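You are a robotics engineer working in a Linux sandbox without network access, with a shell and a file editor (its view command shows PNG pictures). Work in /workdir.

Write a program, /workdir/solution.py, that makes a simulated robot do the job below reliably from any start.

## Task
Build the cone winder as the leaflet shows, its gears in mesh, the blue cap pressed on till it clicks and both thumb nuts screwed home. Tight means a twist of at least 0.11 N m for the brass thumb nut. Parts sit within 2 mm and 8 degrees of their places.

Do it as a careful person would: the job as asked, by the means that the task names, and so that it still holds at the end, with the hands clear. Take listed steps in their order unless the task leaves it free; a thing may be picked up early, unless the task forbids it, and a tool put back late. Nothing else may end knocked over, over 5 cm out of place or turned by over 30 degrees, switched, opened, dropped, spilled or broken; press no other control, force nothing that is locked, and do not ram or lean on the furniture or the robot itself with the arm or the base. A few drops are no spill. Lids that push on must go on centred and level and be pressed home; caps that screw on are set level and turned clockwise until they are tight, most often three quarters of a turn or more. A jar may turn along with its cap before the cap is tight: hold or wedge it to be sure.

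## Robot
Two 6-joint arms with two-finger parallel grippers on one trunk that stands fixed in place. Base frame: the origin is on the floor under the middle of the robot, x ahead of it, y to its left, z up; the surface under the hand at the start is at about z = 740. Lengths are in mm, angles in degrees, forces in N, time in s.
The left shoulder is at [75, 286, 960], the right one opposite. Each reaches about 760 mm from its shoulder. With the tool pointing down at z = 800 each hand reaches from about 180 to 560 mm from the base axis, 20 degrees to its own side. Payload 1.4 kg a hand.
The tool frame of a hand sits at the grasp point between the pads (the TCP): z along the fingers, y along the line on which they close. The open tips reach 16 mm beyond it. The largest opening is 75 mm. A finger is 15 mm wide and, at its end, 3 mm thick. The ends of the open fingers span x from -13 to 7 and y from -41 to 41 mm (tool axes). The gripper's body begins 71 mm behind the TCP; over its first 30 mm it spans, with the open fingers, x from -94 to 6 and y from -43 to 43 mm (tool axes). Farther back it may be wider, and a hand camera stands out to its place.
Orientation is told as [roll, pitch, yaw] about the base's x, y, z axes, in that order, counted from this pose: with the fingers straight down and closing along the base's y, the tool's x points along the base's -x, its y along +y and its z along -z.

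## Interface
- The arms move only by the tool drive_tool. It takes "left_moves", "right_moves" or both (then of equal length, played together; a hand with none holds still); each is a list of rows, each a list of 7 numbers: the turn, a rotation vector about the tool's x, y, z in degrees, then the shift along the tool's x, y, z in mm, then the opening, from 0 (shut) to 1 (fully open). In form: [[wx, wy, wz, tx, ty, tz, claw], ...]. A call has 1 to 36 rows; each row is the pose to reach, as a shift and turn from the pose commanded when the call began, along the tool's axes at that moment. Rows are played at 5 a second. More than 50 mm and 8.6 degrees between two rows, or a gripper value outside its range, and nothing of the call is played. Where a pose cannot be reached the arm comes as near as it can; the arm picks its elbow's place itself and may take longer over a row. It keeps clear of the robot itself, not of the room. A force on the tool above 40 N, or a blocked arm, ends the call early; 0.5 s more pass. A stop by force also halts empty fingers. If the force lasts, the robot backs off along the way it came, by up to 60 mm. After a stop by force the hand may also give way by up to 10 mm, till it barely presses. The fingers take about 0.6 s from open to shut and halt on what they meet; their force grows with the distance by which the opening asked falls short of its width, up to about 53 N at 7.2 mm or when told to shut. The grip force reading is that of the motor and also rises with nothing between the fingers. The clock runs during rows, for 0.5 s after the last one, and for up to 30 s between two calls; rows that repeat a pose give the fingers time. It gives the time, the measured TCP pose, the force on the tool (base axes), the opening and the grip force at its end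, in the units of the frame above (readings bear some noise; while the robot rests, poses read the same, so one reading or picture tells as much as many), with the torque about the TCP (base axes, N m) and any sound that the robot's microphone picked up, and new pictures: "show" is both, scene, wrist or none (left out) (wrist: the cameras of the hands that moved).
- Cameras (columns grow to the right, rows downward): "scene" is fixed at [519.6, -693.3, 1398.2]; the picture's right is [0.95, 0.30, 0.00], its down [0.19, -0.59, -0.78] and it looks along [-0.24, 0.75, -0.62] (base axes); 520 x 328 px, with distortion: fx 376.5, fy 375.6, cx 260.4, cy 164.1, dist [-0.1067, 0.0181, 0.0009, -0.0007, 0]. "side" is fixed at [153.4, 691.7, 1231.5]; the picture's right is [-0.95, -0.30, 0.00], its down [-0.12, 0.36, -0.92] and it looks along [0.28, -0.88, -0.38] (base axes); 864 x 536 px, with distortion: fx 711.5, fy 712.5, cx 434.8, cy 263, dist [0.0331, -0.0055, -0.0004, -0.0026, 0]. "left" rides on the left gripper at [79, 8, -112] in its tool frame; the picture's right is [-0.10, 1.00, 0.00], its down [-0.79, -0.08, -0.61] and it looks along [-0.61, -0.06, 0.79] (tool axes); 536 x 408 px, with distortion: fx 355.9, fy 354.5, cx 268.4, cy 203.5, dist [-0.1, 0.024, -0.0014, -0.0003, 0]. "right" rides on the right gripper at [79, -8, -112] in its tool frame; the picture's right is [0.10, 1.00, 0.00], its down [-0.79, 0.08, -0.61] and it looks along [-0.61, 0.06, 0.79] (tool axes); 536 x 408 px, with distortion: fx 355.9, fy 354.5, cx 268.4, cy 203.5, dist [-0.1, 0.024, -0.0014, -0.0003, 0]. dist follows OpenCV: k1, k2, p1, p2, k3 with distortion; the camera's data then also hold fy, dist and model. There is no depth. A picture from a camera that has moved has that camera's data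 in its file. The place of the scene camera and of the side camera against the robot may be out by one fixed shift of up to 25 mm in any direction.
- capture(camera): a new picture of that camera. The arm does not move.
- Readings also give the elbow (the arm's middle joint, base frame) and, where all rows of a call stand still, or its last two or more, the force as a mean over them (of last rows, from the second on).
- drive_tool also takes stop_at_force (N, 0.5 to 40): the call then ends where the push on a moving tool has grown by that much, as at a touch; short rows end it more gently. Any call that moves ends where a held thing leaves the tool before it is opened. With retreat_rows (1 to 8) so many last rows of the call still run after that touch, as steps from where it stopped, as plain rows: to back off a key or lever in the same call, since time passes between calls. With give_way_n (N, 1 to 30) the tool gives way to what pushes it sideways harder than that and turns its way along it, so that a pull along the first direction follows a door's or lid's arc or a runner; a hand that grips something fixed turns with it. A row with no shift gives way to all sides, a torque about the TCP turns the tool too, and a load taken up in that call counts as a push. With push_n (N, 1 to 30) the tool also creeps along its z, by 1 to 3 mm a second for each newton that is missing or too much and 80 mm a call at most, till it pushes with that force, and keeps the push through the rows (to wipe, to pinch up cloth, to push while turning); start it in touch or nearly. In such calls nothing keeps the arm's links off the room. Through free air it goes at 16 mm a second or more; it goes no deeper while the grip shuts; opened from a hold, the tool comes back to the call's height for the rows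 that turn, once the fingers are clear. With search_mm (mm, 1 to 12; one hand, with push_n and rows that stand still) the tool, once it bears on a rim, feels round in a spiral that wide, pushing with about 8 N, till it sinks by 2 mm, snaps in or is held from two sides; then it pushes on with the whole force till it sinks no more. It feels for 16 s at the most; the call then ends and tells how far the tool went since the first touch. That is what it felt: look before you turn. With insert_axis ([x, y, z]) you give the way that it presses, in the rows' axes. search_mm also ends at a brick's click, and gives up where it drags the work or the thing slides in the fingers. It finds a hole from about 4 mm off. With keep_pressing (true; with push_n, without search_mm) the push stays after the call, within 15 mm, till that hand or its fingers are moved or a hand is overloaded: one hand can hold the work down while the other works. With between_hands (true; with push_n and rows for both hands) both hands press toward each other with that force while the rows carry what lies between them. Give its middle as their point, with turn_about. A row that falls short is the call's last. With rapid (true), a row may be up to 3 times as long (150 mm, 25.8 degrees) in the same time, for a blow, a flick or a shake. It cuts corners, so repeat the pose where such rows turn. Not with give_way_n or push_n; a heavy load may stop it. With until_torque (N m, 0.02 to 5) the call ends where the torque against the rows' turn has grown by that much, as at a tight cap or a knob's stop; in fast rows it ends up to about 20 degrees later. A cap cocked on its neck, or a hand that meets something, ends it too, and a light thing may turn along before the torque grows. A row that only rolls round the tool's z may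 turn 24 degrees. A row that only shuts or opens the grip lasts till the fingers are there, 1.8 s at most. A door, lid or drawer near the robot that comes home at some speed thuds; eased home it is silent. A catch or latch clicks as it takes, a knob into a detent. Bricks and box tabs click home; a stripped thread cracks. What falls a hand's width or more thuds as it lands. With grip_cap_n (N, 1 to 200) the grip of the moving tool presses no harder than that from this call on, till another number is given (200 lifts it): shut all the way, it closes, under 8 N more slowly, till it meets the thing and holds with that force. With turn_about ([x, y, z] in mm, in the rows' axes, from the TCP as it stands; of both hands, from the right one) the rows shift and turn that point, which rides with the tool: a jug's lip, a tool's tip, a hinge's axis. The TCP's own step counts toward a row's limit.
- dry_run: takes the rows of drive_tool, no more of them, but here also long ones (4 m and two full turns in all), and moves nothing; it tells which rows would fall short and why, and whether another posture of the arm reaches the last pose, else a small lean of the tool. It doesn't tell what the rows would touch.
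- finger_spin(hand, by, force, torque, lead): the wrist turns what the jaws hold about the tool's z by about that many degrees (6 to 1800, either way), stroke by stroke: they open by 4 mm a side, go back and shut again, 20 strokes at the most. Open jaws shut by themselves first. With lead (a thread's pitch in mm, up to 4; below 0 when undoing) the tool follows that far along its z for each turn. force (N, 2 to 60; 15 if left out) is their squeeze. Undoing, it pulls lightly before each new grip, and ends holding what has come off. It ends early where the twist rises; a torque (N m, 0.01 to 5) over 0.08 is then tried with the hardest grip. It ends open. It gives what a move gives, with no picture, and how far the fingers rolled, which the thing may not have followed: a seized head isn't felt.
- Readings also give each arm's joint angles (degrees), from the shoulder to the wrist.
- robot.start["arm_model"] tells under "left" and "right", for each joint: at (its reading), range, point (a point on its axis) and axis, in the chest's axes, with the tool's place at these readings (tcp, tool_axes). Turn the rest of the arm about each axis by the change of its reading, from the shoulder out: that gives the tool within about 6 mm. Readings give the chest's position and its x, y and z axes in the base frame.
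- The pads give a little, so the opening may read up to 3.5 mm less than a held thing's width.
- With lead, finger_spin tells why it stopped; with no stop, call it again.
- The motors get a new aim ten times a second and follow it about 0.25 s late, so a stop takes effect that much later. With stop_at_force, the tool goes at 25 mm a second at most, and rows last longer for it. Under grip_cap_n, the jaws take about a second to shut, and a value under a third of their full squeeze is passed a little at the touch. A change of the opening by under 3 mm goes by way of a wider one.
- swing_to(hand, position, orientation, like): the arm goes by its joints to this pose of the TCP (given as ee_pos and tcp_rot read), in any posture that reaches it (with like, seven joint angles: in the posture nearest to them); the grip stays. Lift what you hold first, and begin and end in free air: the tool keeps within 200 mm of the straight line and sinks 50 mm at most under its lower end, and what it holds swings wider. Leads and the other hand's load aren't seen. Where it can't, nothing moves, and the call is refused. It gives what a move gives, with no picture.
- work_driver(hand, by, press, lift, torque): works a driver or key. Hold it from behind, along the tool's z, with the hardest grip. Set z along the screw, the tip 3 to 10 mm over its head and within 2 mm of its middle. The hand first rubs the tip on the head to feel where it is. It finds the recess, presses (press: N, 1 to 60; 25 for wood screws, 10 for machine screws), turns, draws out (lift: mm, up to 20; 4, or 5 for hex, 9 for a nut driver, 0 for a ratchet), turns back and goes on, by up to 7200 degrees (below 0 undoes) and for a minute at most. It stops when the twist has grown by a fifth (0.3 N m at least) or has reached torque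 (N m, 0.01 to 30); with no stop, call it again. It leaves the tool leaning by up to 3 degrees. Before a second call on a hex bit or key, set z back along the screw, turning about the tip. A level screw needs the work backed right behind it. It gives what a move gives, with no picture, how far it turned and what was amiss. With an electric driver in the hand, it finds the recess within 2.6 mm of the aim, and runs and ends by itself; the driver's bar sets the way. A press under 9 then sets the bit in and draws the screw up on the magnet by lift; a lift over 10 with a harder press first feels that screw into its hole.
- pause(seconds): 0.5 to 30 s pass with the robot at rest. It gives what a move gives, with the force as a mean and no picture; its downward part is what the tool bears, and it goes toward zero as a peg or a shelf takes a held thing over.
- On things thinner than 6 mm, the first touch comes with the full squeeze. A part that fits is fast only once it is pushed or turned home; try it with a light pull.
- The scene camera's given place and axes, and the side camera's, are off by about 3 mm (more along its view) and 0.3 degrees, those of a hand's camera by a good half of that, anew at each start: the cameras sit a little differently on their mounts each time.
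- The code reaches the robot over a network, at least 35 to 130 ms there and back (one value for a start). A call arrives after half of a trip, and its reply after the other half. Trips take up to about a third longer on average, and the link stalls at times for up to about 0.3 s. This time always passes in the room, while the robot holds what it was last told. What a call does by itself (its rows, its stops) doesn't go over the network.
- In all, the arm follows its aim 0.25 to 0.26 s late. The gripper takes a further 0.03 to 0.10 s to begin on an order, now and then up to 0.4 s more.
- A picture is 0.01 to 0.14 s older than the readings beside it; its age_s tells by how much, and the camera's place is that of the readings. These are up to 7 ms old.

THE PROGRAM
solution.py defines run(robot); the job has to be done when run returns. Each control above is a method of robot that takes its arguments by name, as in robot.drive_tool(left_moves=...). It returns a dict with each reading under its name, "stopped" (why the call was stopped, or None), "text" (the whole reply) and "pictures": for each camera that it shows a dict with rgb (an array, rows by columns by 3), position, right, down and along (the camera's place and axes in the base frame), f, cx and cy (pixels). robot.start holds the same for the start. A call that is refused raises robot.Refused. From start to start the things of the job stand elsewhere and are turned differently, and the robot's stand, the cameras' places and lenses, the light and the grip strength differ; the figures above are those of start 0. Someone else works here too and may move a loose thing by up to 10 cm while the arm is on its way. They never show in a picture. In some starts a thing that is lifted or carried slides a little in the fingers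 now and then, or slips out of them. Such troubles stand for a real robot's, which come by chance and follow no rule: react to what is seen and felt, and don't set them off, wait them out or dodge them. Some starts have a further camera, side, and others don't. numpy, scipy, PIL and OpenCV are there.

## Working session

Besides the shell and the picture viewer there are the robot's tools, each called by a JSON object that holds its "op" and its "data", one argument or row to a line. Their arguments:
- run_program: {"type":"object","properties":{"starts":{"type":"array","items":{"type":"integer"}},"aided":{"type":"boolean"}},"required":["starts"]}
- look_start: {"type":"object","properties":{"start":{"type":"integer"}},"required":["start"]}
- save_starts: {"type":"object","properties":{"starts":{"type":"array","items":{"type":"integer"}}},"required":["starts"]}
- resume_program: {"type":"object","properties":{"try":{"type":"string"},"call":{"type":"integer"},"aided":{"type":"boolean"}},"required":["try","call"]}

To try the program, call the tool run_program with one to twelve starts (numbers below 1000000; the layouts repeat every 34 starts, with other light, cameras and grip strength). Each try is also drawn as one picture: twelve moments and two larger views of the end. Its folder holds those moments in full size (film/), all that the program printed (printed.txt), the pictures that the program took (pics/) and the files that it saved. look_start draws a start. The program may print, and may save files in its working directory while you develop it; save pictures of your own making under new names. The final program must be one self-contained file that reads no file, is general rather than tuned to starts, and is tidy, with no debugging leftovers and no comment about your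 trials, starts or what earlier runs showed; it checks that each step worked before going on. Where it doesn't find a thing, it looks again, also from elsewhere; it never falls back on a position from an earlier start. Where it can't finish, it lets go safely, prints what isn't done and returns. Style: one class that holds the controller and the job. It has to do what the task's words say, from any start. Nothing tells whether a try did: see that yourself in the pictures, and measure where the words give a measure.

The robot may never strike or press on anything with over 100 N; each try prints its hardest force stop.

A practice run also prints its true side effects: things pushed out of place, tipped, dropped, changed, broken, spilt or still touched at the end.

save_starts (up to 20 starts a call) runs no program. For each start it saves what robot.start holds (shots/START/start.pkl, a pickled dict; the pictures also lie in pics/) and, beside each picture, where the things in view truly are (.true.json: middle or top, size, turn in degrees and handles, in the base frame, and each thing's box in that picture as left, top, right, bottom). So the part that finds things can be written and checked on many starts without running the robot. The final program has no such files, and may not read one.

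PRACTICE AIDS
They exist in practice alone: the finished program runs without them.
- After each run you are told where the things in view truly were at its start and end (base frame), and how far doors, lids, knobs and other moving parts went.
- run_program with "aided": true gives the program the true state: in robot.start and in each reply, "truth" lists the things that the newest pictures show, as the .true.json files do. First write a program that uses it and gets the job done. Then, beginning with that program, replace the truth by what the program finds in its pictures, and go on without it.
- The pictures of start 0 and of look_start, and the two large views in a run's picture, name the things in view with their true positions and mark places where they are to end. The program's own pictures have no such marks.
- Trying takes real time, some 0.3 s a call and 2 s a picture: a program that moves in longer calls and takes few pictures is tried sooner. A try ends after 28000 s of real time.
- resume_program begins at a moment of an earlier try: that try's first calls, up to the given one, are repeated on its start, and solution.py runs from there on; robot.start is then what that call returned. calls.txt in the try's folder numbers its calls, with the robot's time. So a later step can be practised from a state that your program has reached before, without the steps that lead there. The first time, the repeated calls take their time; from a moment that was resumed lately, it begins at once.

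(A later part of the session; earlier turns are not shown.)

```bash
cd /workdir/dev; sed -n 1,380p src/e_job.py
```

```text
# ---------------------------------------------------------------- the job

TILTS = np.arange(0, 46, 5.0)
HEADINGS = np.arange(-126, 127, 6.0)


class Trouble(Exception):
    """A step didn't work out."""


class WinderBuilder:
    def __init__(self, robot):
        self.robot = robot
        self.arms = [make_arm(robot.start, side) for side in ("right", "left")]
        self.base = None
        self.parts = [Record(kind=kind, pose=None, seated=False, lost_at=None) for kind in KINDS]
        self.reply = robot.start

    # ------------------------------------------------------------ moving

    def take_readings(self, reply):
        self.reply = reply
        for arm in self.arms:
            arm.joints = solve(arm, read_pose(reply, arm.side), np.array(reply[arm.side + "_joint angles"])[JOINTS])
            arm.gap = reply[arm.side + "_finger_gap"]

    def play(self, arm, commands, opening=None, **options):
        """Command the tool through poses, one a row. Returns whether the torque that was asked for ended the move."""
        arm.opening = arm.opening if opening is None else opening
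        path = []
        for command in commands:
            path += between(path[-1] if path else arm.command, command)
        for first in range(0, len(path), 36):
            some, back = path[first:first + 36], inverse(arm.command)
            rows = [[*turn_of(step[:3, :3]).tolist(), *step[:3, 3].tolist(), float(arm.opening / WIDEST)]
                    for step in (back @ pose for pose in some)]
            self.take_readings(self.robot.drive_tool(**{arm.side + "_moves": rows}, **options))
            stopped = self.reply["stopped"] or ""
            arm.command = read_pose(self.reply, arm.side) if stopped else some[-1]
            if arm.held and (arm.gap < arm.held.part.kind.grip.width / 2 or "left the tool" in stopped):
                part = arm.held.part
                part.pose, part.lost_at = None, self.load(arm)[:2, 3]
                arm.sag, arm.held = arm.held.sag, None
                raise Trouble(f"the {part.kind.name} slipped out of the fingers")
            if "torque grew" in stopped:
                return True
            if stopped:
                raise Trouble(f"the {arm.side} hand was held up")
        return False

    def follow(self, arm, path, opening=None, touching=False, **options):
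        """Move through joint readings, one a row, leading each joint by its friction and its sag."""
        leads, last = [], arm.joints
        for joints in path:
            arm.sides = np.clip(arm.sides + (joints - last) / 0.2, -1, 1)
            leads.append(joints + FRICTION * arm.sides + arm.sag)
            last = joints
        stopped = self.play(arm, forward(arm, np.array(leads))[0], opening, **options)
        if not (touching or stopped):
            arm.sag = arm.sag + np.clip(last - arm.joints, -1, 1) / 2
        return stopped

    def trace(self, arm, poses, **options):
        """Move the tool through poses, one a row."""
        return self.follow(arm, aim(arm, np.array(poses), arm.sides, np.tile(arm.joints, (len(poses), 1))), **options)

    def glide(self, arm, pose, step=10.0, **options):
        """Move the tool along a straight line, easing into its end."""
        start = true_tool(arm)
        poses = [start, *between(start, pose, step)]
        return self.trace(arm, [*poses[1:-1], nudge(pose, offset(pose, poses[-2]) / 3), pose], **options)

    def settle(self, arm, pose, tolerance=1.2):
        """Come to a pose in free air, and try again while the arm comes to rest beside it."""
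        for _ in range(3):
            self.glide(arm, pose)
            if np.linalg.norm(offset(true_tool(arm), pose)[:3] * [1, 1, 0.4]) < tolerance:
                break

    def grasp(self, arm, opening, force=200):
        """Move the fingers only."""
        self.play(arm, [arm.command], opening, grip_cap_n=force)

    def travel(self, arm, goal, opening=None):
        """Go to a pose over everything that stands in the way, and no higher."""
        for other in self.arms:
            if other is not arm and not other.parked:
                self.park(other)
        self.cross(arm, goal, opening)
        arm.parked = False

    def park(self, arm):
        self.cross(arm, hand_pose((290, 400 * arm.outward, 960), 10 * arm.outward, 0), None)
        arm.parked = True

    def cross(self, arm, goal, opening):
        gap = arm.gap if arm.held or opening is None else max(arm.gap, opening)
        start = true_tool(arm)
        if np.abs(offset(start, goal)).max() < 1 and opening is None:
            return
        wanted = 12 if arm.calibrated else 40
        options = []
        for level in np.arange(min(start[2, 3], goal[2, 3]), max(start[2, 3], goal[2, 3], 1000) + 1, 15):
            ends = [self.reachable_over(arm, pose, level) for pose in (start, goal)]
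            first, last = aim(arm, np.array(ends))
            count = int(max(np.abs(last - first).max() / 7, np.linalg.norm(offset(*ends)[:3]) / 35)) + 1
            across = np.linspace(first, last, count + 1)
            room = self.clearance(true_tool(arm, np.linspace(first, last, 3 * count + 1)), gap, arm.held).min()
            options.append((min(room, wanted), -level, ends, across))
            if room >= wanted:
                break
        _, _, ends, across = max(options, key=lambda option: option[:2])
        path = [*aim(arm, np.array(between(start, ends[0], 25))), *across[1:]]
        path += [*aim(arm, np.array(between(ends[1], goal, 20)))] if ends[1] is not goal else []
        self.follow(arm, path, opening)

    @staticmethod
    def reachable_over(arm, pose, level):
        """The pose raised toward a level as far as the arm reaches."""
        lifts = np.linspace(level - pose[2, 3], 0, 9)
        if lifts[0] < 1:
            return pose
        poses = np.array([raised(pose, lift) for lift in lifts])
        return next(iter(poses[strain(arm, poses) < 100]), pose)

    # ------------------------------------------------------------ room for the hand

    def standing(self, but=None):
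        """The shapes and poses of all known things that rest on the table or on the base."""
        held = [arm.held.part for arm in self.arms if arm.held]
        things = [(part.kind.model, part.pose) for part in self.parts
                  if part.pose is not None and all(part is not other for other in (but, *held))]
        return things + ([(BASE.model, self.base)] if self.base is not None else [])

    def clearance(self, tools, gap, held=None, but=None):
        """The least distance of the hand, and of what it holds, from all things, for an array of tool poses."""
        fingers, body = hand_points(gap)
        load = [carry(held.pose, solid.corners) for solid in held.part.kind.model.solids
                if solid.corners is not None] if held else []
        local = np.vstack([body, fingers, *load]).astype(np.float32)
        points = local @ np.swapaxes(tools[:, :3, :3], 1, 2).astype(np.float32) + tools[:, None, :3, 3].astype(np.float32)
        least = np.minimum(points[:, :len(body), 2].min(1) - TABLE - 30, distance_over(SLAB, points).min(1))
        lowest, highest = points.min((0, 1)), points.max((0, 1))
        for model, pose in self.standing(but):
            if np.all((pose[:2, 3] > lowest[:2] - 130) & (pose[:2, 3] < highest[:2] + 130)):
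                flat = inverse(upright(pose[:3, 3], yaw_of(pose)))
                least = np.minimum(least, distance_over(model, carry(flat, points)).min(1))
        return least

    def awkwardness(self, arm, part, pose, lift, spare):
        """A cost for each tilt and heading with which an arm may hold a part at a pose and rise from there."""
        kind = part.kind
        tools = np.array([grip_pose(kind, pose, yaw, tilt) for tilt in TILTS for yaw in HEADINGS])
        cost = np.maximum(strain(arm, tools), strain(arm, frame((0, 0, lift)) @ tools) / 2)
        able = cost < 100
        if able.any():
            room = self.clearance(tools[able], kind.grip.width + spare, but=part)
            body = carry(inverse(pose), np.swapaxes(tools[able, :3] @ np.c_[hand_points(0)[1], np.ones(len(hand_points(0)[1]))].T, 1, 2))
            room = np.minimum(room, distance_over(kind.model, body).min(1))
            cost[able] += np.interp(room, (-3, 0, 2, 5, 12), (200, 30, 8, 2.5, 0))
        return cost.reshape(len(TILTS), len(HEADINGS))

    def plan(self, part, seat):
        """The cheapest way to take a part and set it on a seat with one grip."""
        kind, plans = part.kind, []
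        for arm in self.arms:
            taking = self.awkwardness(arm, part, part.pose, kind.height - kind.grip.floor + 25, 12)
            release = raised(seat.pose, seat.drop)
            setting = self.awkwardness(arm, part, release, TABLE + seat.top + 14 - release[2, 3], 5)
            twist = yaw_of(seat.pose) - yaw_of(part.pose)
            twists = np.arange(-240, 241, 6.0) if not seat.period else twist + seat.period * np.arange(
                -(400 // seat.period), 400 // seat.period + 1)
            firsts = HEADINGS if kind.grip.yaws is None else wrap(yaw_of(part.pose) + np.array(kind.grip.yaws))
            lasts = firsts[:, None] + twists
            for tilt, take, put in zip(TILTS, taking, setting):
                cost = (np.interp(firsts, HEADINGS, take, 200, 200)[:, None] + np.interp(lasts, HEADINGS, put, 200, 200)
                        + (np.abs(firsts[:, None]) + np.abs(lasts)) / 100 + (tilt / 30) ** 2)
                row, column = np.unravel_index(np.argmin(cost), cost.shape)
                plans.append(Record(cost=cost[row, column], arm=arm, tilt=tilt, first=firsts[row],
                                    last=lasts[row, column]))
        return min(plans, key=lambda plan: plan.cost)

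    # ------------------------------------------------------------ seeing

    def calibrate_camera(self, arm, picture):
        """Find where the camera sits on the hand, from the outline of the open fingers."""
        view, outline = make_view(picture, arm.given_mount), finger_outline(arm.gap)
        best = max((fit(view, outline, np.eye(4), spread_of(1.7, 1.7, 1.7, 0.17, 0.17, 0.17), (5, 3, 2), start=frame(step))
                    for step in box_corners(*[(-2.5, 0, 2.5)] * 3)), key=lambda result: result.support)
        arm.mount = inverse(best.pose) @ arm.given_mount
        return best.support > 0.6

    def blockers(self, but=None):
        return [planes for model, pose in self.standing(but) if model is not BASE.model or but is not BASE
                for planes in placed(model.hulls, pose)]

    def aim_view(self, view):
        """Set a view's camera where the arm's present calibration puts it."""
        view.tool = true_tool(view.arm, view.joints, view.sides)
        self.shift_view(view, view.tool)

    @staticmethod
    def shift_view(view, tool):
        view.tool, view.eye, view.blockers = tool, tool @ view.arm.mount, placed(hand_hulls(view.gap), tool)

    def look(self, arm, touching=False):
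        """Take a picture. Where it shows the base, that corrects the camera's pose and, in free air, the arm's errors."""
        picture = self.robot.capture(camera=arm.side)["pictures"][arm.side]
        arm.joints = solve(arm, camera_pose(picture) @ inverse(arm.given_mount), arm.joints)
        view = make_view(picture, None)
        view.arm, view.joints, view.sides, view.gap, view.on_base = arm, arm.joints, arm.sides, arm.gap, False
        kept = np.exp(-np.abs(arm.joints - arm.last_look).max() / 30)
        fade = np.r_[np.ones(27), np.full(6, kept)]
        arm.errors, arm.last_look = arm.errors * fade, arm.joints
        arm.spread = arm.spread * np.outer(fade, fade) + spread_of(*np.zeros(27), *LOCAL_SPREAD) * (1 - kept ** 2)
        self.aim_view(view)
        start = None
        if not arm.calibrated:
            found = search_base(view)
            if found is None or found.support < 0.55 or found.count < 50:
                return view
            if self.base is None:
                self.base = self.level_base(view, found.pose)
            start = found.pose
        self.sight_base(view, start, touching)
        return view

    @staticmethod
    def level_base(view, seen):
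        """Where the base stands, given that it lies level on the table and that the camera errs mostly at the wrist."""
        wrist = carry(view.tool, [-44, 0, -200])
        return upright([*(wrist + seen[:3, :3].T @ (seen[:3, 3] - wrist))[:2], TABLE])

    def sight_base(self, view, start, touching):
        arm = view.arm
        trials = arm.errors + np.vstack([np.zeros(33), np.eye(33) * 0.01])
        tools = true_tool(arm, view.joints, view.sides, trials)
        slope = offset(self.base, tools[0] @ inverse(tools[1:]) @ self.base).T / 0.01
        loose = spread_of(3, 3, 3, 0.6, 0.6, 0.6) if touching else spread_of(0.2, 0.2, 0.2, 0.04, 0.04, 0.04)
        spread = slope @ arm.spread @ slope.T + loose
        blockers = self.blockers(BASE)
        if arm.held:
            blockers += placed(arm.held.part.kind.model.hulls, view.tool @ arm.held.pose)
        reaches = (3, 2) if start is not None else (8, 5, 3, 2)
        result = fit(view, BASE.model, self.base, spread, reaches, blockers, start)
        if result.support < 0.55 and result.share > 0.15 and start is None:
            steps = [np.r_[step, 0, 0, 0] for step in box_corners((-4, 0, 4), (-4, 0, 4), [0])]
            result = max((fit(view, BASE.model, self.base, 4 * spread, (6, 4, 2.5, 2), blockers, nudge(self.base, step))
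                          for step in steps), key=lambda result: result.count)
        view.base_fit = result
        if result.support < 0.5 or result.count < 15:
            return
        if not touching:
            gain = arm.spread @ slope.T @ np.linalg.inv(spread)
            arm.errors = arm.errors + gain @ offset(self.base, result.pose)
            arm.spread = arm.spread - gain @ (spread - result.spread) @ gain.T
            arm.calibrated = True
        view.on_base = True
        self.shift_view(view, self.base @ inverse(result.pose) @ view.tool)

    def viewpoint(self, arm, point, height, tilt=0.0):
        """A pose whose camera has a point in the clear part of its picture, from as near to a height and tilt as it can.

        Returns its cost and the pose.
        """
        bearing = np.degrees(np.arctan2(*(np.asarray(point[:2]) - arm.points[0, :2])[::-1]))
        poses, costs = [], []
        for lean in np.arange(tilt, 41, 5):
            pose = hand_pose((0, 0, 0), np.clip(bearing, -35, 35), lean)
            eye, ray = (pose @ arm.mount)[:3, 3], pose[:3, :3] @ turn([0, -22, 0])[:, 2]
            for change in (-40, -20, 0, 20, 40, 60):
                poses.append(frame(point - ray * (height + change) / -ray[2] - eye) @ pose)
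                costs.append(0.06 * (lean - tilt) + abs(change) / 30)
        poses = np.array(poses)
        costs = costs + strain(arm, poses) + 10 * np.maximum(14 - self.clearance(poses, 0), 0)
        return costs.min(), poses[np.argmin(costs)]

    def overlook(self, point, height):
        """Look down at a point with the hand that does so best."""
        options = [(*self.viewpoint(arm, point, height), arm) for arm in self.arms]
        _, pose, arm = min(options, key=lambda option: option[0] + option[2].parked)
        self.travel(arm, pose, 0)
        return self.look(arm)

    def vantage(self, arm, tool, point, gap):
        """The pose nearest to the given one, but farther back or higher, whose camera has a point well in its picture."""
        back = turn([0, 0, heading_of(tool)])[:, 0] * -1
        steps = np.array([back * far + (0, 0, up) for far in range(0, 150, 10) for up in (0, 20, 40, 60)])
        poses = np.array([frame(step) @ tool for step in steps])
        seen = inverse(poses @ arm.mount) @ [*point, 1]
        aside = np.degrees(np.arctan2(-seen[:, 1], seen[:, 2]))
        cost = (np.linalg.norm(steps, axis=1) + 30 * np.maximum(aside - 22, 0) + 10 * strain(arm, poses)
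                + 100 * np.maximum(7 - self.clearance(poses, gap, arm.held), 0))
        return poses[np.argmin(cost)]

    def survey(self, parts):
        """Look over the table with both hands till the parts have been seen from two places."""
        spots = [(0, 480, -90, 0), (1, 480, 0, 0), (1, 340, 110, -10), (0, 350, -210, -10), (0, 500, -250, 0),
                 (0, 320, -40, -10), (1, 520, 140, 0), (1, 330, -20, -10), (0, 560, -100, 0), (1, 560, 20, 0)]
        views, sightings = [], []
        for part in parts:
            part.pose = None
        for index, x, y, tilt in spots:
            arm = self.arms[index]
            self.travel(arm, self.viewpoint(arm, np.array([x, y, TABLE]), 320, tilt)[1], 0)
            views.append(self.look(arm))
            while views and all(arm.calibrated for arm in self.arms):
                view = views.pop()
                if not view.on_base:
                    self.aim_view(view)
                for kind in {part.kind.name: part.kind for part in parts if part.pose is None}.values():
                    sightings += [(kind, found) for found in search_part(view, kind, *middle_and_half(BENCH), self.blockers(), 4)]
                self.identify(parts, sightings, 0.85)
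            if all(part.pose is not None for part in parts):
                return
        if not all(arm.calibrated for arm in self.arms):
            raise Trouble("the base wasn't found")
        self.identify(parts, sightings, 0.45)

    def identify(self, parts, sightings, needed):
        """Give each part the free place that its sightings speak for most, if their scores add up to enough."""
        for part in parts:
            if part.pose is not None:
                continue
            found = [result for kind, result in sightings
                     if kind is part.kind and result.score > 0.3 and self.is_free(result.pose[:3, 3])]
            groups = [[other for other in found if np.linalg.norm(offset(one.pose, other.pose)[:2]) < 10] for one in found]
            best = max(groups, key=lambda group: sum(result.score - 0.1 for result in group), default=[])
            if sum(result.score for result in best) > needed:
                pose = max(best, key=lambda result: result.score).pose
                part.pose = upright([*pose[:2, 3], TABLE], yaw_of(pose))

    def is_free(self, place):
        return all(distance_over(model, carry(inverse(pose), [[*place[:2], TABLE - 50]]))[0] > 4
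                   for model, pose in self.standing())

    def locate(self, view, part):
        """Find a loose part at or near its last place. Returns its pose, or None."""
        kind, blockers = part.kind, self.blockers(part)
        found = [result.pose for result in search_part(view, kind, part.pose[:2, 3], (25, 25), blockers) if result.score > 0.3]
        priors = [part.pose] + [upright([*pose[:2, 3], TABLE], yaw_of(pose)) for pose in found[:1]]
        best = best_fit(view, kind.model, priors, spread_of(4, 4, 1.2, 0.3, 0.3, 4), (5, 3, 2), blockers)
        self.note("located", best.support, offset(part.pose, best.pose), self.true_of(kind))
        if best.support < 0.3:
            return None
        return turn_square(view, kind, best.pose, blockers) if kind is LARGE_GEAR else best.pose

    def see_held(self, view):
        """Measure how the held part sits in the fingers, between which it may slide and swing.

        Returns how far it has moved there, or None if it isn't made out.
        """
        held, blockers = view.arm.held, self.blockers()
        prior, pad, model = view.tool @ held.pose, carry(view.tool, PAD), held.part.kind.model
        about = np.kron(np.eye(2), turn([0, 0, heading_of(view.tool)]))
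        about[:3, 3:] = np.radians(np.cross(about[3:, 3:].T, prior[:3, 3] - pad)).T
        result = fit(view, model, prior, about @ spread_of(0.8, 0.5, 0.8, 0.6, 2, 2) @ about.T, (6, 4, 2.5, 2), blockers)
        self.note("held", view.arm.gap, result.support, result.count, offset(prior, result.pose), self.true_of(held.part.kind))
        if result.support < 0.85 * held.support:
            priors = [frame(pad + about[:3, :3] @ [ahead, 0, -down], turn(about[3:, 4] * swing)) @ frame(-pad) @ prior
                      for ahead in (-3, 3) for down in (-3, 0, 3, 6, 10, 14) for swing in (-10, 0, 10)]
            other = best_fit(view, model, priors, about @ spread_of(3, 0.7, 3, 1.5, 6, 6) @ about.T, (6, 4, 2.5, 2), blockers)
            self.note("  wider", other.support, other.count, offset(prior, other.pose))
            result = other if other.support > result.support + 0.05 else result
        if result.support < 0.3:
            return None
        held.pose, held.support = inverse(view.tool) @ result.pose, result.support
        return np.linalg.norm(carry(result.pose @ inverse(prior), pad) - pad)

    def see_seated(self, view, part, seat):
        """Look whether a part is on its shaft, and whether it is down on its seat."""
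        kind = part.kind
        lifts = np.r_[np.arange(0, 15, 3.5), TABLE + seat.top - seat.pose[2, 3]]
        yaws = kind.yaws if len(kind.yaws) < 15 else (0,)
        spread = spread_of(0.8, 0.8, 1.5, 0.5, 3 if kind is CRANK else 0.5, 3)
        start = upright(seat.pose[:3, 3], yaw_of(seat.pose if part.pose is None else part.pose))
        best = best_fit(view, kind.model, [raised(start, lift) @ upright(yaw=yaw) for yaw in yaws for lift in lifts],
                        np.kron(np.eye(2), start[:3, :3]) @ spread @ np.kron(np.eye(2), start[:3, :3].T),
                        blockers=self.blockers(part))
        self.note("seated", kind.name, best.support, best.count, offset(seat.pose, best.pose), self.true_of(kind))
```

```bash
cd /workdir/dev; sed -n 381,760p src/e_job.py
```

```text
        height = best.pose[2, 3] - seat.pose[2, 3]
        part.seated = best.support > 0.35 and abs(height) < 2.2
        part.pose = upright(start[:3, 3] + [0, 0, 0 if part.seated else height], yaw_of(best.pose))
        if best.support <= 0.35:
            part.pose, part.lost_at = None, seat.pose[:2, 3]

    def see_square(self, gear):
        """Measure how the square of a seated gear is turned."""
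        part = self.part(gear)
        view, blockers = self.overlook(carry(part.pose, [0, 0, 35]), 170), self.blockers(part)
        best = best_fit(view, gear.model, [part.pose @ upright(yaw=yaw) for yaw in gear.yaws],
                        spread_of(0.7, 0.7, 1, 0.3, 0.3, 3), blockers=blockers)
        part.pose = upright(part.pose[:3, 3], yaw_of(turn_square(view, gear, best.pose, blockers)))
        self.note("square", best.support, yaw_of(part.pose), self.true_of(gear))
        return yaw_of(part.pose)

    def find(self, part, seat):
        """Look for a part that isn't where it was: on its shaft, and then all over the table."""
        self.see_seated(self.overlook(seat.pose[:3, 3], 200), part, seat)
        if part.pose is None:
            self.survey([part])
        if part.pose is None:
            raise Trouble(f"the {part.kind.name} wasn't found")

    # ------------------------------------------------------------ taking a part

    def reach_for(self, part, seat):
        """Bring an open hand over a loose part, in a way that suits its seat. Returns the plan."""
        kind = part.kind
        for _ in range(4):
            plan = self.plan(part, seat)
            self.note("plan", kind.name, plan.arm.side, plan.tilt, plan.first, plan.last, plan.cost)
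            if plan.cost > 100:
                raise Trouble(f"no hand can take the {kind.name} to its place")
            over = raised(grip_pose(kind, part.pose, plan.first, plan.tilt), kind.height - kind.grip.floor + 25)
            opening = min(kind.grip.width + 14, WIDEST)
            self.travel(plan.arm, self.vantage(plan.arm, over, part.pose[:3, 3], opening), opening)
            before, part.pose = part.pose, self.locate(self.look(plan.arm), part)
            if part.pose is None:
                part.lost_at = before[:2, 3]
                break
            twist = wrap(yaw_of(part.pose) - yaw_of(before), seat.period) if seat.period else 0.0
            if abs(twist) < 11 and np.linalg.norm(offset(before, part.pose)[:2]) < 8:
                plan.first += twist if kind.grip.yaws else 0.0
                return plan
        raise Trouble(f"the {kind.name} isn't where it was")

    def pick(self, part, seat):
        """Take a loose part and lift it a little. Returns the plan."""
        plan, kind = self.reach_for(part, seat), part.kind
        arm, target = plan.arm, grip_pose(kind, part.pose, plan.first, plan.tilt)
        self.travel(arm, raised(target, kind.height - kind.grip.floor + 8))
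        self.glide(arm, raised(target, 2), step=8)
        self.settle(arm, target, 1.5)
        view = self.look(arm)
        found = best_fit(view, kind.model, [frame(step) @ part.pose for step in 2.5 * np.c_[[(0, 0), *circle(4)], np.zeros(5)]],
                         spread_of(2, 2, 0.7, 0.2, 0.2, 2), (6, 4, 2.5, 2), self.blockers(part))
        self.note("at grip", found.support, offset(view.tool, grip_pose(kind, found.pose, plan.first, plan.tilt)))
        if found.support < 0.25:
            raise Trouble(f"the {kind.name} isn't between the fingers")
        part.pose = found.pose
        self.grasp(arm, 0)
        held = inverse(view.tool) @ part.pose
        arm.held = Record(part=part, pose=frame((0, -carry(held, [*kind.grip.at, kind.grip.floor + 6])[1], 0)) @ held,
                          support=found.support, sag=arm.sag)
        self.settle(arm, raised(true_tool(arm), 20), 4)
        slid = self.see_held(self.look(arm))
        if slid is None or slid > 4:
            raise Trouble(f"the {kind.name} slid in the fingers")
        return plan

    # ------------------------------------------------------------ setting a part

    @staticmethod
    def load(arm):
        """The pose of the part that an arm holds."""
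        return true_tool(arm) @ arm.held.pose

    @staticmethod
    def tool_at(arm, pose, height=None):
        """The tool's pose that holds its part at a pose, or over it at a height above the table."""
        return raised(pose, 0 if height is None else TABLE + height - pose[2, 3]) @ inverse(arm.held.pose)

    def bring(self, plan, seat):
        """Carry the held part over its seat. Returns the pose there that suits the hand best."""
        arm, goal = plan.arm, seat.pose
        twist = wrap(plan.last - heading_of(self.tool_at(arm, goal)))
        goal = goal @ upright(yaw=twist - wrap(twist, seat.period) if seat.period else twist)
        over = self.tool_at(arm, goal, seat.top + 14)
        vantage = self.vantage(arm, over, [goal[0, 3] + 25, goal[1, 3], TABLE + PLATE], arm.gap)
        if np.linalg.norm(offset(over, vantage)[:3]) > 35:
            self.travel(arm, vantage)
            self.see_held(self.look(arm))
        self.travel(arm, over)
        if self.see_held(self.look(arm)) is None and self.see_held(self.look(arm)) is None:
            raise Trouble(f"the {arm.held.part.kind.name} can't be made out in the fingers")
        return goal

    def lower(self, arm, goal, height, step=6.0, **options):
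        """Move the held part along the upright through a pose to a height. Returns the height that it reached."""
        start = self.load(arm)[2, 3] - TABLE
        levels = np.linspace(start, height, int(abs(height - start) / step) + 2)
        self.trace(arm, [self.tool_at(arm, goal, level) for level in (*levels[1:-1], (levels[-2] + 2 * height) / 3, height)],
                   touching=True, **options)
        self.note("  lowered to", height, offset(raised(goal, TABLE + height - goal[2, 3]), self.load(arm)), self.reply[arm.side + "_force"], arm.gap)
        return self.load(arm)[2, 3] - TABLE

    def push(self, arm, goal, height, step=6.0):
        """Lower the held part to a height, and aim deeper while friction holds it up. Returns the height that it reached."""
        for deeper in (1, 7, 14):
            reached = self.lower(arm, goal, height - deeper, step)
            if reached < height + 1.5:
                break
        return reached

    def find_hole(self, arm, goal, top, catch=2.2, depth=7.0, twists=(0,)):
        """Feel for a tip with the held part's hole. After each miss, slide across where the tip is then most likely.

        Returns the goal with the twist at which the part went on.
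        """
        spots = table_grid((0, 0), (6, 6), 0.5) * [1, 1, 0]
        near = np.exp(-np.square(spots[:, None] - spots).sum(2) / (catch ** 2 + 2))
        odds = np.outer([0.25 if twist else 1 for twist in twists], (1 + np.square(spots).sum(1) / 8) ** -2.5)
        outward = turn([0, 0, heading_of(true_tool(arm))])[:, 0]
        skid = np.clip((-tilt_of(true_tool(arm)) - 15) / 4, 0, 7)
        for attempt in range(10 + 2 * len(twists)):
            row, column = np.unravel_index(np.argmax(odds @ near), odds.shape)
            drag, twisted = (7 - skid) * (attempt > 0), goal @ upright(yaw=twists[row])
            aimed = frame(spots[column] - outward * (0.2 * skid + 0.35 * drag)) @ twisted
            self.settle(arm, self.tool_at(arm, aimed, top + 4), 1.5)
            self.trace(arm, [self.tool_at(arm, aimed, top + height) for height in (1, -1.5, -2.5)], touching=True)
            first = offset(goal, self.load(arm))[:2]
            self.trace(arm, [self.tool_at(arm, frame(outward * drag * share) @ aimed, top - reach)
                             for share, reach in zip(np.linspace(0, 1, 6), (5, 7, 8, 9, 9, 9))], touching=True)
            last, sunk = offset(goal, self.load(arm))[:2], TABLE + top - self.load(arm)[2, 3]
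            self.note("  hole", attempt, twists[row], first, last, sunk)
            if 1 < sunk < depth / 2:
                self.trace(arm, [self.tool_at(arm, frame((*(last + 2.5 * step), 0)) @ twisted, top - 12)
                                 for step in (*circle(8), np.zeros(2))], touching=True)
                last, sunk = offset(goal, self.load(arm))[:2], TABLE + top - self.load(arm)[2, 3]
                self.note("  rubbed", last, sunk)
            if sunk > depth / 2 and np.linalg.norm(last) < 6:
                return twisted
            if sunk < -8:
                break
            way = np.linspace(first, last, 8)
            odds[row] *= 1 - 0.85 * np.exp(-np.square(np.square(spots[:, None, :2] - way).sum(2).min(1) / catch ** 2))
            self.lower(arm, aimed, top + 8)
            if attempt % 2:
                self.see_held(self.look(arm))
        raise Trouble(f"the {arm.held.part.kind.name} didn't find its place")

    def let_go(self, arm, pose):
        """Open the fingers round a part that is to rest at a pose, and rise clear of it."""
        held, kind = arm.held, arm.held.part.kind
        arm.held, held.part.pose = None, pose
        self.grasp(arm, kind.grip.width + 9)
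        arm.sag = held.sag
        self.glide(arm, raised(true_tool(arm), kind.height - kind.grip.floor + 12))

    def set_down(self, arm):
        """Put the held part on the nearest free spot of the table."""
        now = self.load(arm)
        spots = np.r_[[[*now[:2, 3], TABLE]], table_grid(self.base[:2, 3] - (90, 0), (125, 200), 25)]
        goals = np.array([upright(spot, yaw_of(now)) for spot in spots])
        tools = goals @ inverse(arm.held.pose)
        cost = (np.linalg.norm(spots[:, :2] - now[:2, 3], axis=1) / 30 + strain(arm, tools)
                + np.interp(self.clearance(tools, arm.gap + 12, arm.held), (0, 8, 20), (200, 3, 0)))
        goal = goals[np.argmin(cost)]
        self.note("set down", goal[:2, 3], cost.min())
        if now[2, 3] > TABLE + 25 or np.argmin(cost):
            self.travel(arm, self.tool_at(arm, goal, 25))
        self.lower(arm, goal, -1)
        self.let_go(arm, goal)

    def seat(self, shaft, height, yaw=0.0, period=0, drop=0.0):
        """A place on a shaft. period is the turn after which a part fits again, drop how far above it may be let go."""
        return Record(pose=self.base @ upright((*shaft.at, height), yaw), period=period, top=shaft.top, drop=drop)

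    def part(self, kind):
        return next(part for part in self.parts if part.kind is kind)

    def free_hands(self):
        """After a mishap, set down what is held and rise clear of the work."""
        for arm in self.arms:
            if arm.held:
                self.set_down(arm)
            elif not arm.parked:
                self.grasp(arm, min(max(arm.opening, arm.gap + 9, 25), WIDEST))
                self.glide(arm, self.reachable_over(arm, true_tool(arm), true_tool(arm)[2, 3] + 40))

    def persist(self, action, tries):
        """Do something, and begin again with free hands after a mishap."""
        for attempt in range(tries):
            try:
                if attempt:
                    self.free_hands()
                return action()
            except Trouble as trouble:
                self.note("TROUBLE", trouble)
                last = trouble
        raise last

    def mount(self, part, seat, setter):
        """Take a part to its seat, set it there, and look that it sits."""
        def attempt():
            if part.pose is None:
                self.find(part, seat)
            if not part.seated:
                plan = self.pick(part, seat)
                self.let_go(plan.arm, setter(plan.arm, self.bring(plan, seat), seat))
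                self.travel(plan.arm, self.vantage(plan.arm, true_tool(plan.arm), seat.pose[:3, 3], plan.arm.gap))
                self.see_seated(self.look(plan.arm), part, seat)
            if not part.seated:
                raise Trouble(f"the {part.kind.name} doesn't sit on its seat")

        self.persist(attempt, 8)

    # ------------------------------------------------------------ ways to set a part; each returns where it is to rest

    def slide_on(self, arm, goal, seat):
        """Lower a part along its shaft as far as the palm allows, in a grip so light that it can right itself."""
        self.find_hole(arm, goal, seat.top)
        heights = goal[2, 3] - TABLE + np.arange(0, seat.drop + 1, 2.0)
        body = hand_points(0)[1]
        room = [distance_over(BASE.model, carry(inverse(self.base) @ self.tool_at(arm, goal, height), body)).min()
                for height in heights]
        self.grasp(arm, 0, 10)
        self.lower(arm, goal, next(iter(heights[np.array(room) > 6]), heights[-1]), 8)
        return goal

    def mesh(self, arm, goal, seat):
        """Lower a gear with its teeth between those of the gear that is there."""
        kind = arm.held.part.kind
        other = self.part(SMALL_GEAR if kind is BRASS_GEAR else BRASS_GEAR)
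        count, other_count = kind.model.solids[0].count, other.kind.model.solids[0].count
        toward = np.degrees(np.arctan2(*(other.pose - goal)[1::-1, 3]))
        meshing = toward - (180 - (toward + 180 - yaw_of(other.pose)) * other_count) / count
        twist = wrap(meshing - yaw_of(goal), 360 / count)
        self.find_hole(arm, goal @ upright(yaw=twist), seat.top)
        self.grasp(arm, 0, 20)
        for share in (0, 1 / 3, -1 / 3, 1 / 6, -1 / 6, 1 / 2, 0, 1 / 4, -1 / 4):
            aimed = goal @ upright(yaw=twist + share * 360 / count)
            self.lower(arm, aimed, GEAR_SEAT + 13)
            if self.push(arm, aimed, GEAR_SEAT + 2, 3) < GEAR_SEAT + 5:
                goal = goal if kind is LARGE_GEAR else aimed
                self.lower(arm, goal, GEAR_SEAT - 1)
                return goal
        raise Trouble(f"the {kind.name} didn't mesh")

    def set_on_square(self, arm, goal, seat):
        """Lower a part with a square hole onto a gear's square."""
        crank = arm.held.part.kind is CRANK
        top = GEAR_SEAT + (LARGE_GEAR if crank else SMALL_GEAR).height
        self.settle(arm, self.tool_at(arm, goal, seat.top + 5), 2.0)
        self.lower(arm, goal, top + 6)
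        self.see_held(self.look(arm))
        goal = self.find_hole(arm, goal, top, 1.5, twists=(0, 5, -5))
        self.push(arm, goal, SQUARE_SEAT)
        if crank:
            goal = upright(goal[:3, 3], yaw_of(self.base) - 90)
            self.lower(arm, goal, SQUARE_SEAT)
        return goal

    def press_on(self, arm, goal, seat):
        """Push the cap down its shaft, harder and harder till it clicks."""
        self.find_hole(arm, goal, seat.top, depth=5)
        for depth in (12, 20, 28, 36, 46):
            self.lower(arm, goal, goal[2, 3] - TABLE - depth)
            if "snap" in self.reply["text"]:
                break
        self.lower(arm, goal, goal[2, 3] - TABLE + 1)
        return goal

    def set_on_tip(self, arm, goal, seat):
        """Set a nut on the plain tip of a shaft."""
        self.find_hole(arm, goal, seat.top, depth=4)
        self.lower(arm, goal, goal[2, 3] - TABLE)
        return goal

    def set_on_tab(self, arm, goal, seat):
        goal = self.find_hole(arm, goal, seat.top, 1.5, twists=(0, 5, -5))
        self.push(arm, goal, PLATE - 1)
        self.lower(arm, goal, PLATE)
        return goal

    # ------------------------------------------------------------ screwing a nut home

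    def turning_room(self, part):
        """The arm and tilt with which a hand turns farthest round a nut, and the headings between which it does."""
        options = []
        for arm in self.arms:
            costs = np.maximum(self.awkwardness(arm, part, part.pose, 20, 10),
                               self.awkwardness(arm, part, raised(part.pose, -7), 0, 10))
            for tilt, cost in zip(TILTS, costs):
                options += [(min(HEADINGS[last] - HEADINGS[first], 138) / 10 - cost[first:last + 1].max() - tilt / 20,
                             arm, tilt, HEADINGS[last], HEADINGS[first])
                            for first in range(len(HEADINGS)) for last in range(first + 6, min(first + 24, len(HEADINGS)))]
        return max(options, key=lambda option: option[0])[1:]

    def swing(self, arm, part, tilt, heading, sink=0.0, **options):
        """Turn the hand round an upright part to a heading. Returns whether the torque that was asked for ended it."""
        start = heading_of(true_tool(arm))
        shares = np.linspace(0, 1, int(abs(heading - start) / 7.7) + 2)[1:]
        return self.trace(arm, [grip_pose(part.kind, raised(part.pose, -sink * share), start + (heading - start) * share, tilt)
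                                for share in shares], **options)

    def screw_home(self, part, home):
        """Turn a nut stroke by stroke, and watch it sink, till it has twice stood firm at its home height."""
        arm, tilt, first, last = self.turning_room(part)
        self.note("turning", arm.side, tilt, first, last)
        opening, firm, heights = NUT.grip.width + 10, 0, []
        self.travel(arm, raised(grip_pose(NUT, part.pose, first, tilt), 25), opening)
        self.settle(arm, grip_pose(NUT, part.pose, first, tilt), 2.0)
        while firm < 2:
            found = fit(self.look(arm), NUT.model, part.pose, spread_of(0.5, 0.5, 1.5, 0.3, 0.3, 1), (4, 3, 2), self.blockers(part))
            part.pose = raised(part.pose, found.pose[2, 3] - part.pose[2, 3])
            heights.append(part.pose[2, 3] - home)
            self.note("  nut", found.support, offset(raised(part.pose, -heights[-1]), found.pose)[:3], [t for t in self.true_of(NUT) if t[0][2] > 770])
            if len(heights) > 8 and heights[-9] - heights[-1] < 0.6:
                raise Trouble("a thumb nut doesn't go down its thread")
            near = heights[-1] < 2
            self.grasp(arm, 0, 30 if near else 18)
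            stopped = self.swing(arm, part, tilt, last, PITCH * (first - last) / 360 + 3 * (heights[-1] > 6.5), touching=True,
                                 **({"until_torque": 0.22} if near else {}))
            firm = firm + 1 if stopped else 0
            self.grasp(arm, opening)
            if firm < 2:
                self.swing(arm, part, tilt, first)
        self.glide(arm, raised(true_tool(arm), 25))

    # ------------------------------------------------------------ the steps of the leaflet

    def note(self, *things):
        pass

    def begin(self):
        for arm in self.arms:
            self.calibrate_camera(arm, self.robot.start["pictures"][arm.side])
        self.survey(self.parts)

    def mount_on_square(self, kind, gear, shaft, yaw):
        """Mount a part on a gear's square, turned as near to a yaw as the square allows."""
        yaw += wrap(self.persist(lambda: self.see_square(gear), 3) - yaw, 90)
        self.mount(self.part(kind), self.seat(shaft, SQUARE_SEAT, yaw, kind.period), self.set_on_square)

    def mount_nut(self, shaft):
        seat = self.seat(shaft, shaft.top - 4.1)
        part = min((part for part in self.parts if part.kind is NUT and not part.seated),
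                   key=lambda part: np.inf if part.pose is None else self.plan(part, seat).cost)
        self.mount(part, seat, self.set_on_tip)
        self.persist(lambda: self.screw_home(part, TABLE + shaft.top - 11.4), 3)

    def steps(self):
        def simply(kind, setter, *seat, **details):
            return lambda: self.mount(self.part(kind), self.seat(*seat, **details), setter)

        return {"small gear": simply(SMALL_GEAR, self.slide_on, SPINDLE, GEAR_SEAT, drop=36),
                "brass gear": simply(BRASS_GEAR, self.mesh, MIDDLE_SHAFT, GEAR_SEAT, period=20),
                "large gear": simply(LARGE_GEAR, self.mesh, LEFT_SHAFT, GEAR_SEAT, period=90),
                "crank": lambda: self.mount_on_square(CRANK, LARGE_GEAR, LEFT_SHAFT, -90),
                "blue cap": simply(CAP, self.press_on, MIDDLE_SHAFT, GEAR_SEAT + 20),
                "cone plate": lambda: self.mount_on_square(CONE_PLATE, SMALL_GEAR, SPINDLE, 0),
                "cone": simply(CONE, self.slide_on, SPINDLE, CONE_SEAT),
                "nut over the crank": lambda: self.mount_nut(LEFT_SHAFT),
                "nut over the cone": lambda: self.mount_nut(SPINDLE),
                "yarn guide": simply(GUIDE, self.set_on_tab, TAB, PLATE, yaw=90, period=180)}


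def run(robot):
    WinderBuilder(robot).build()
```

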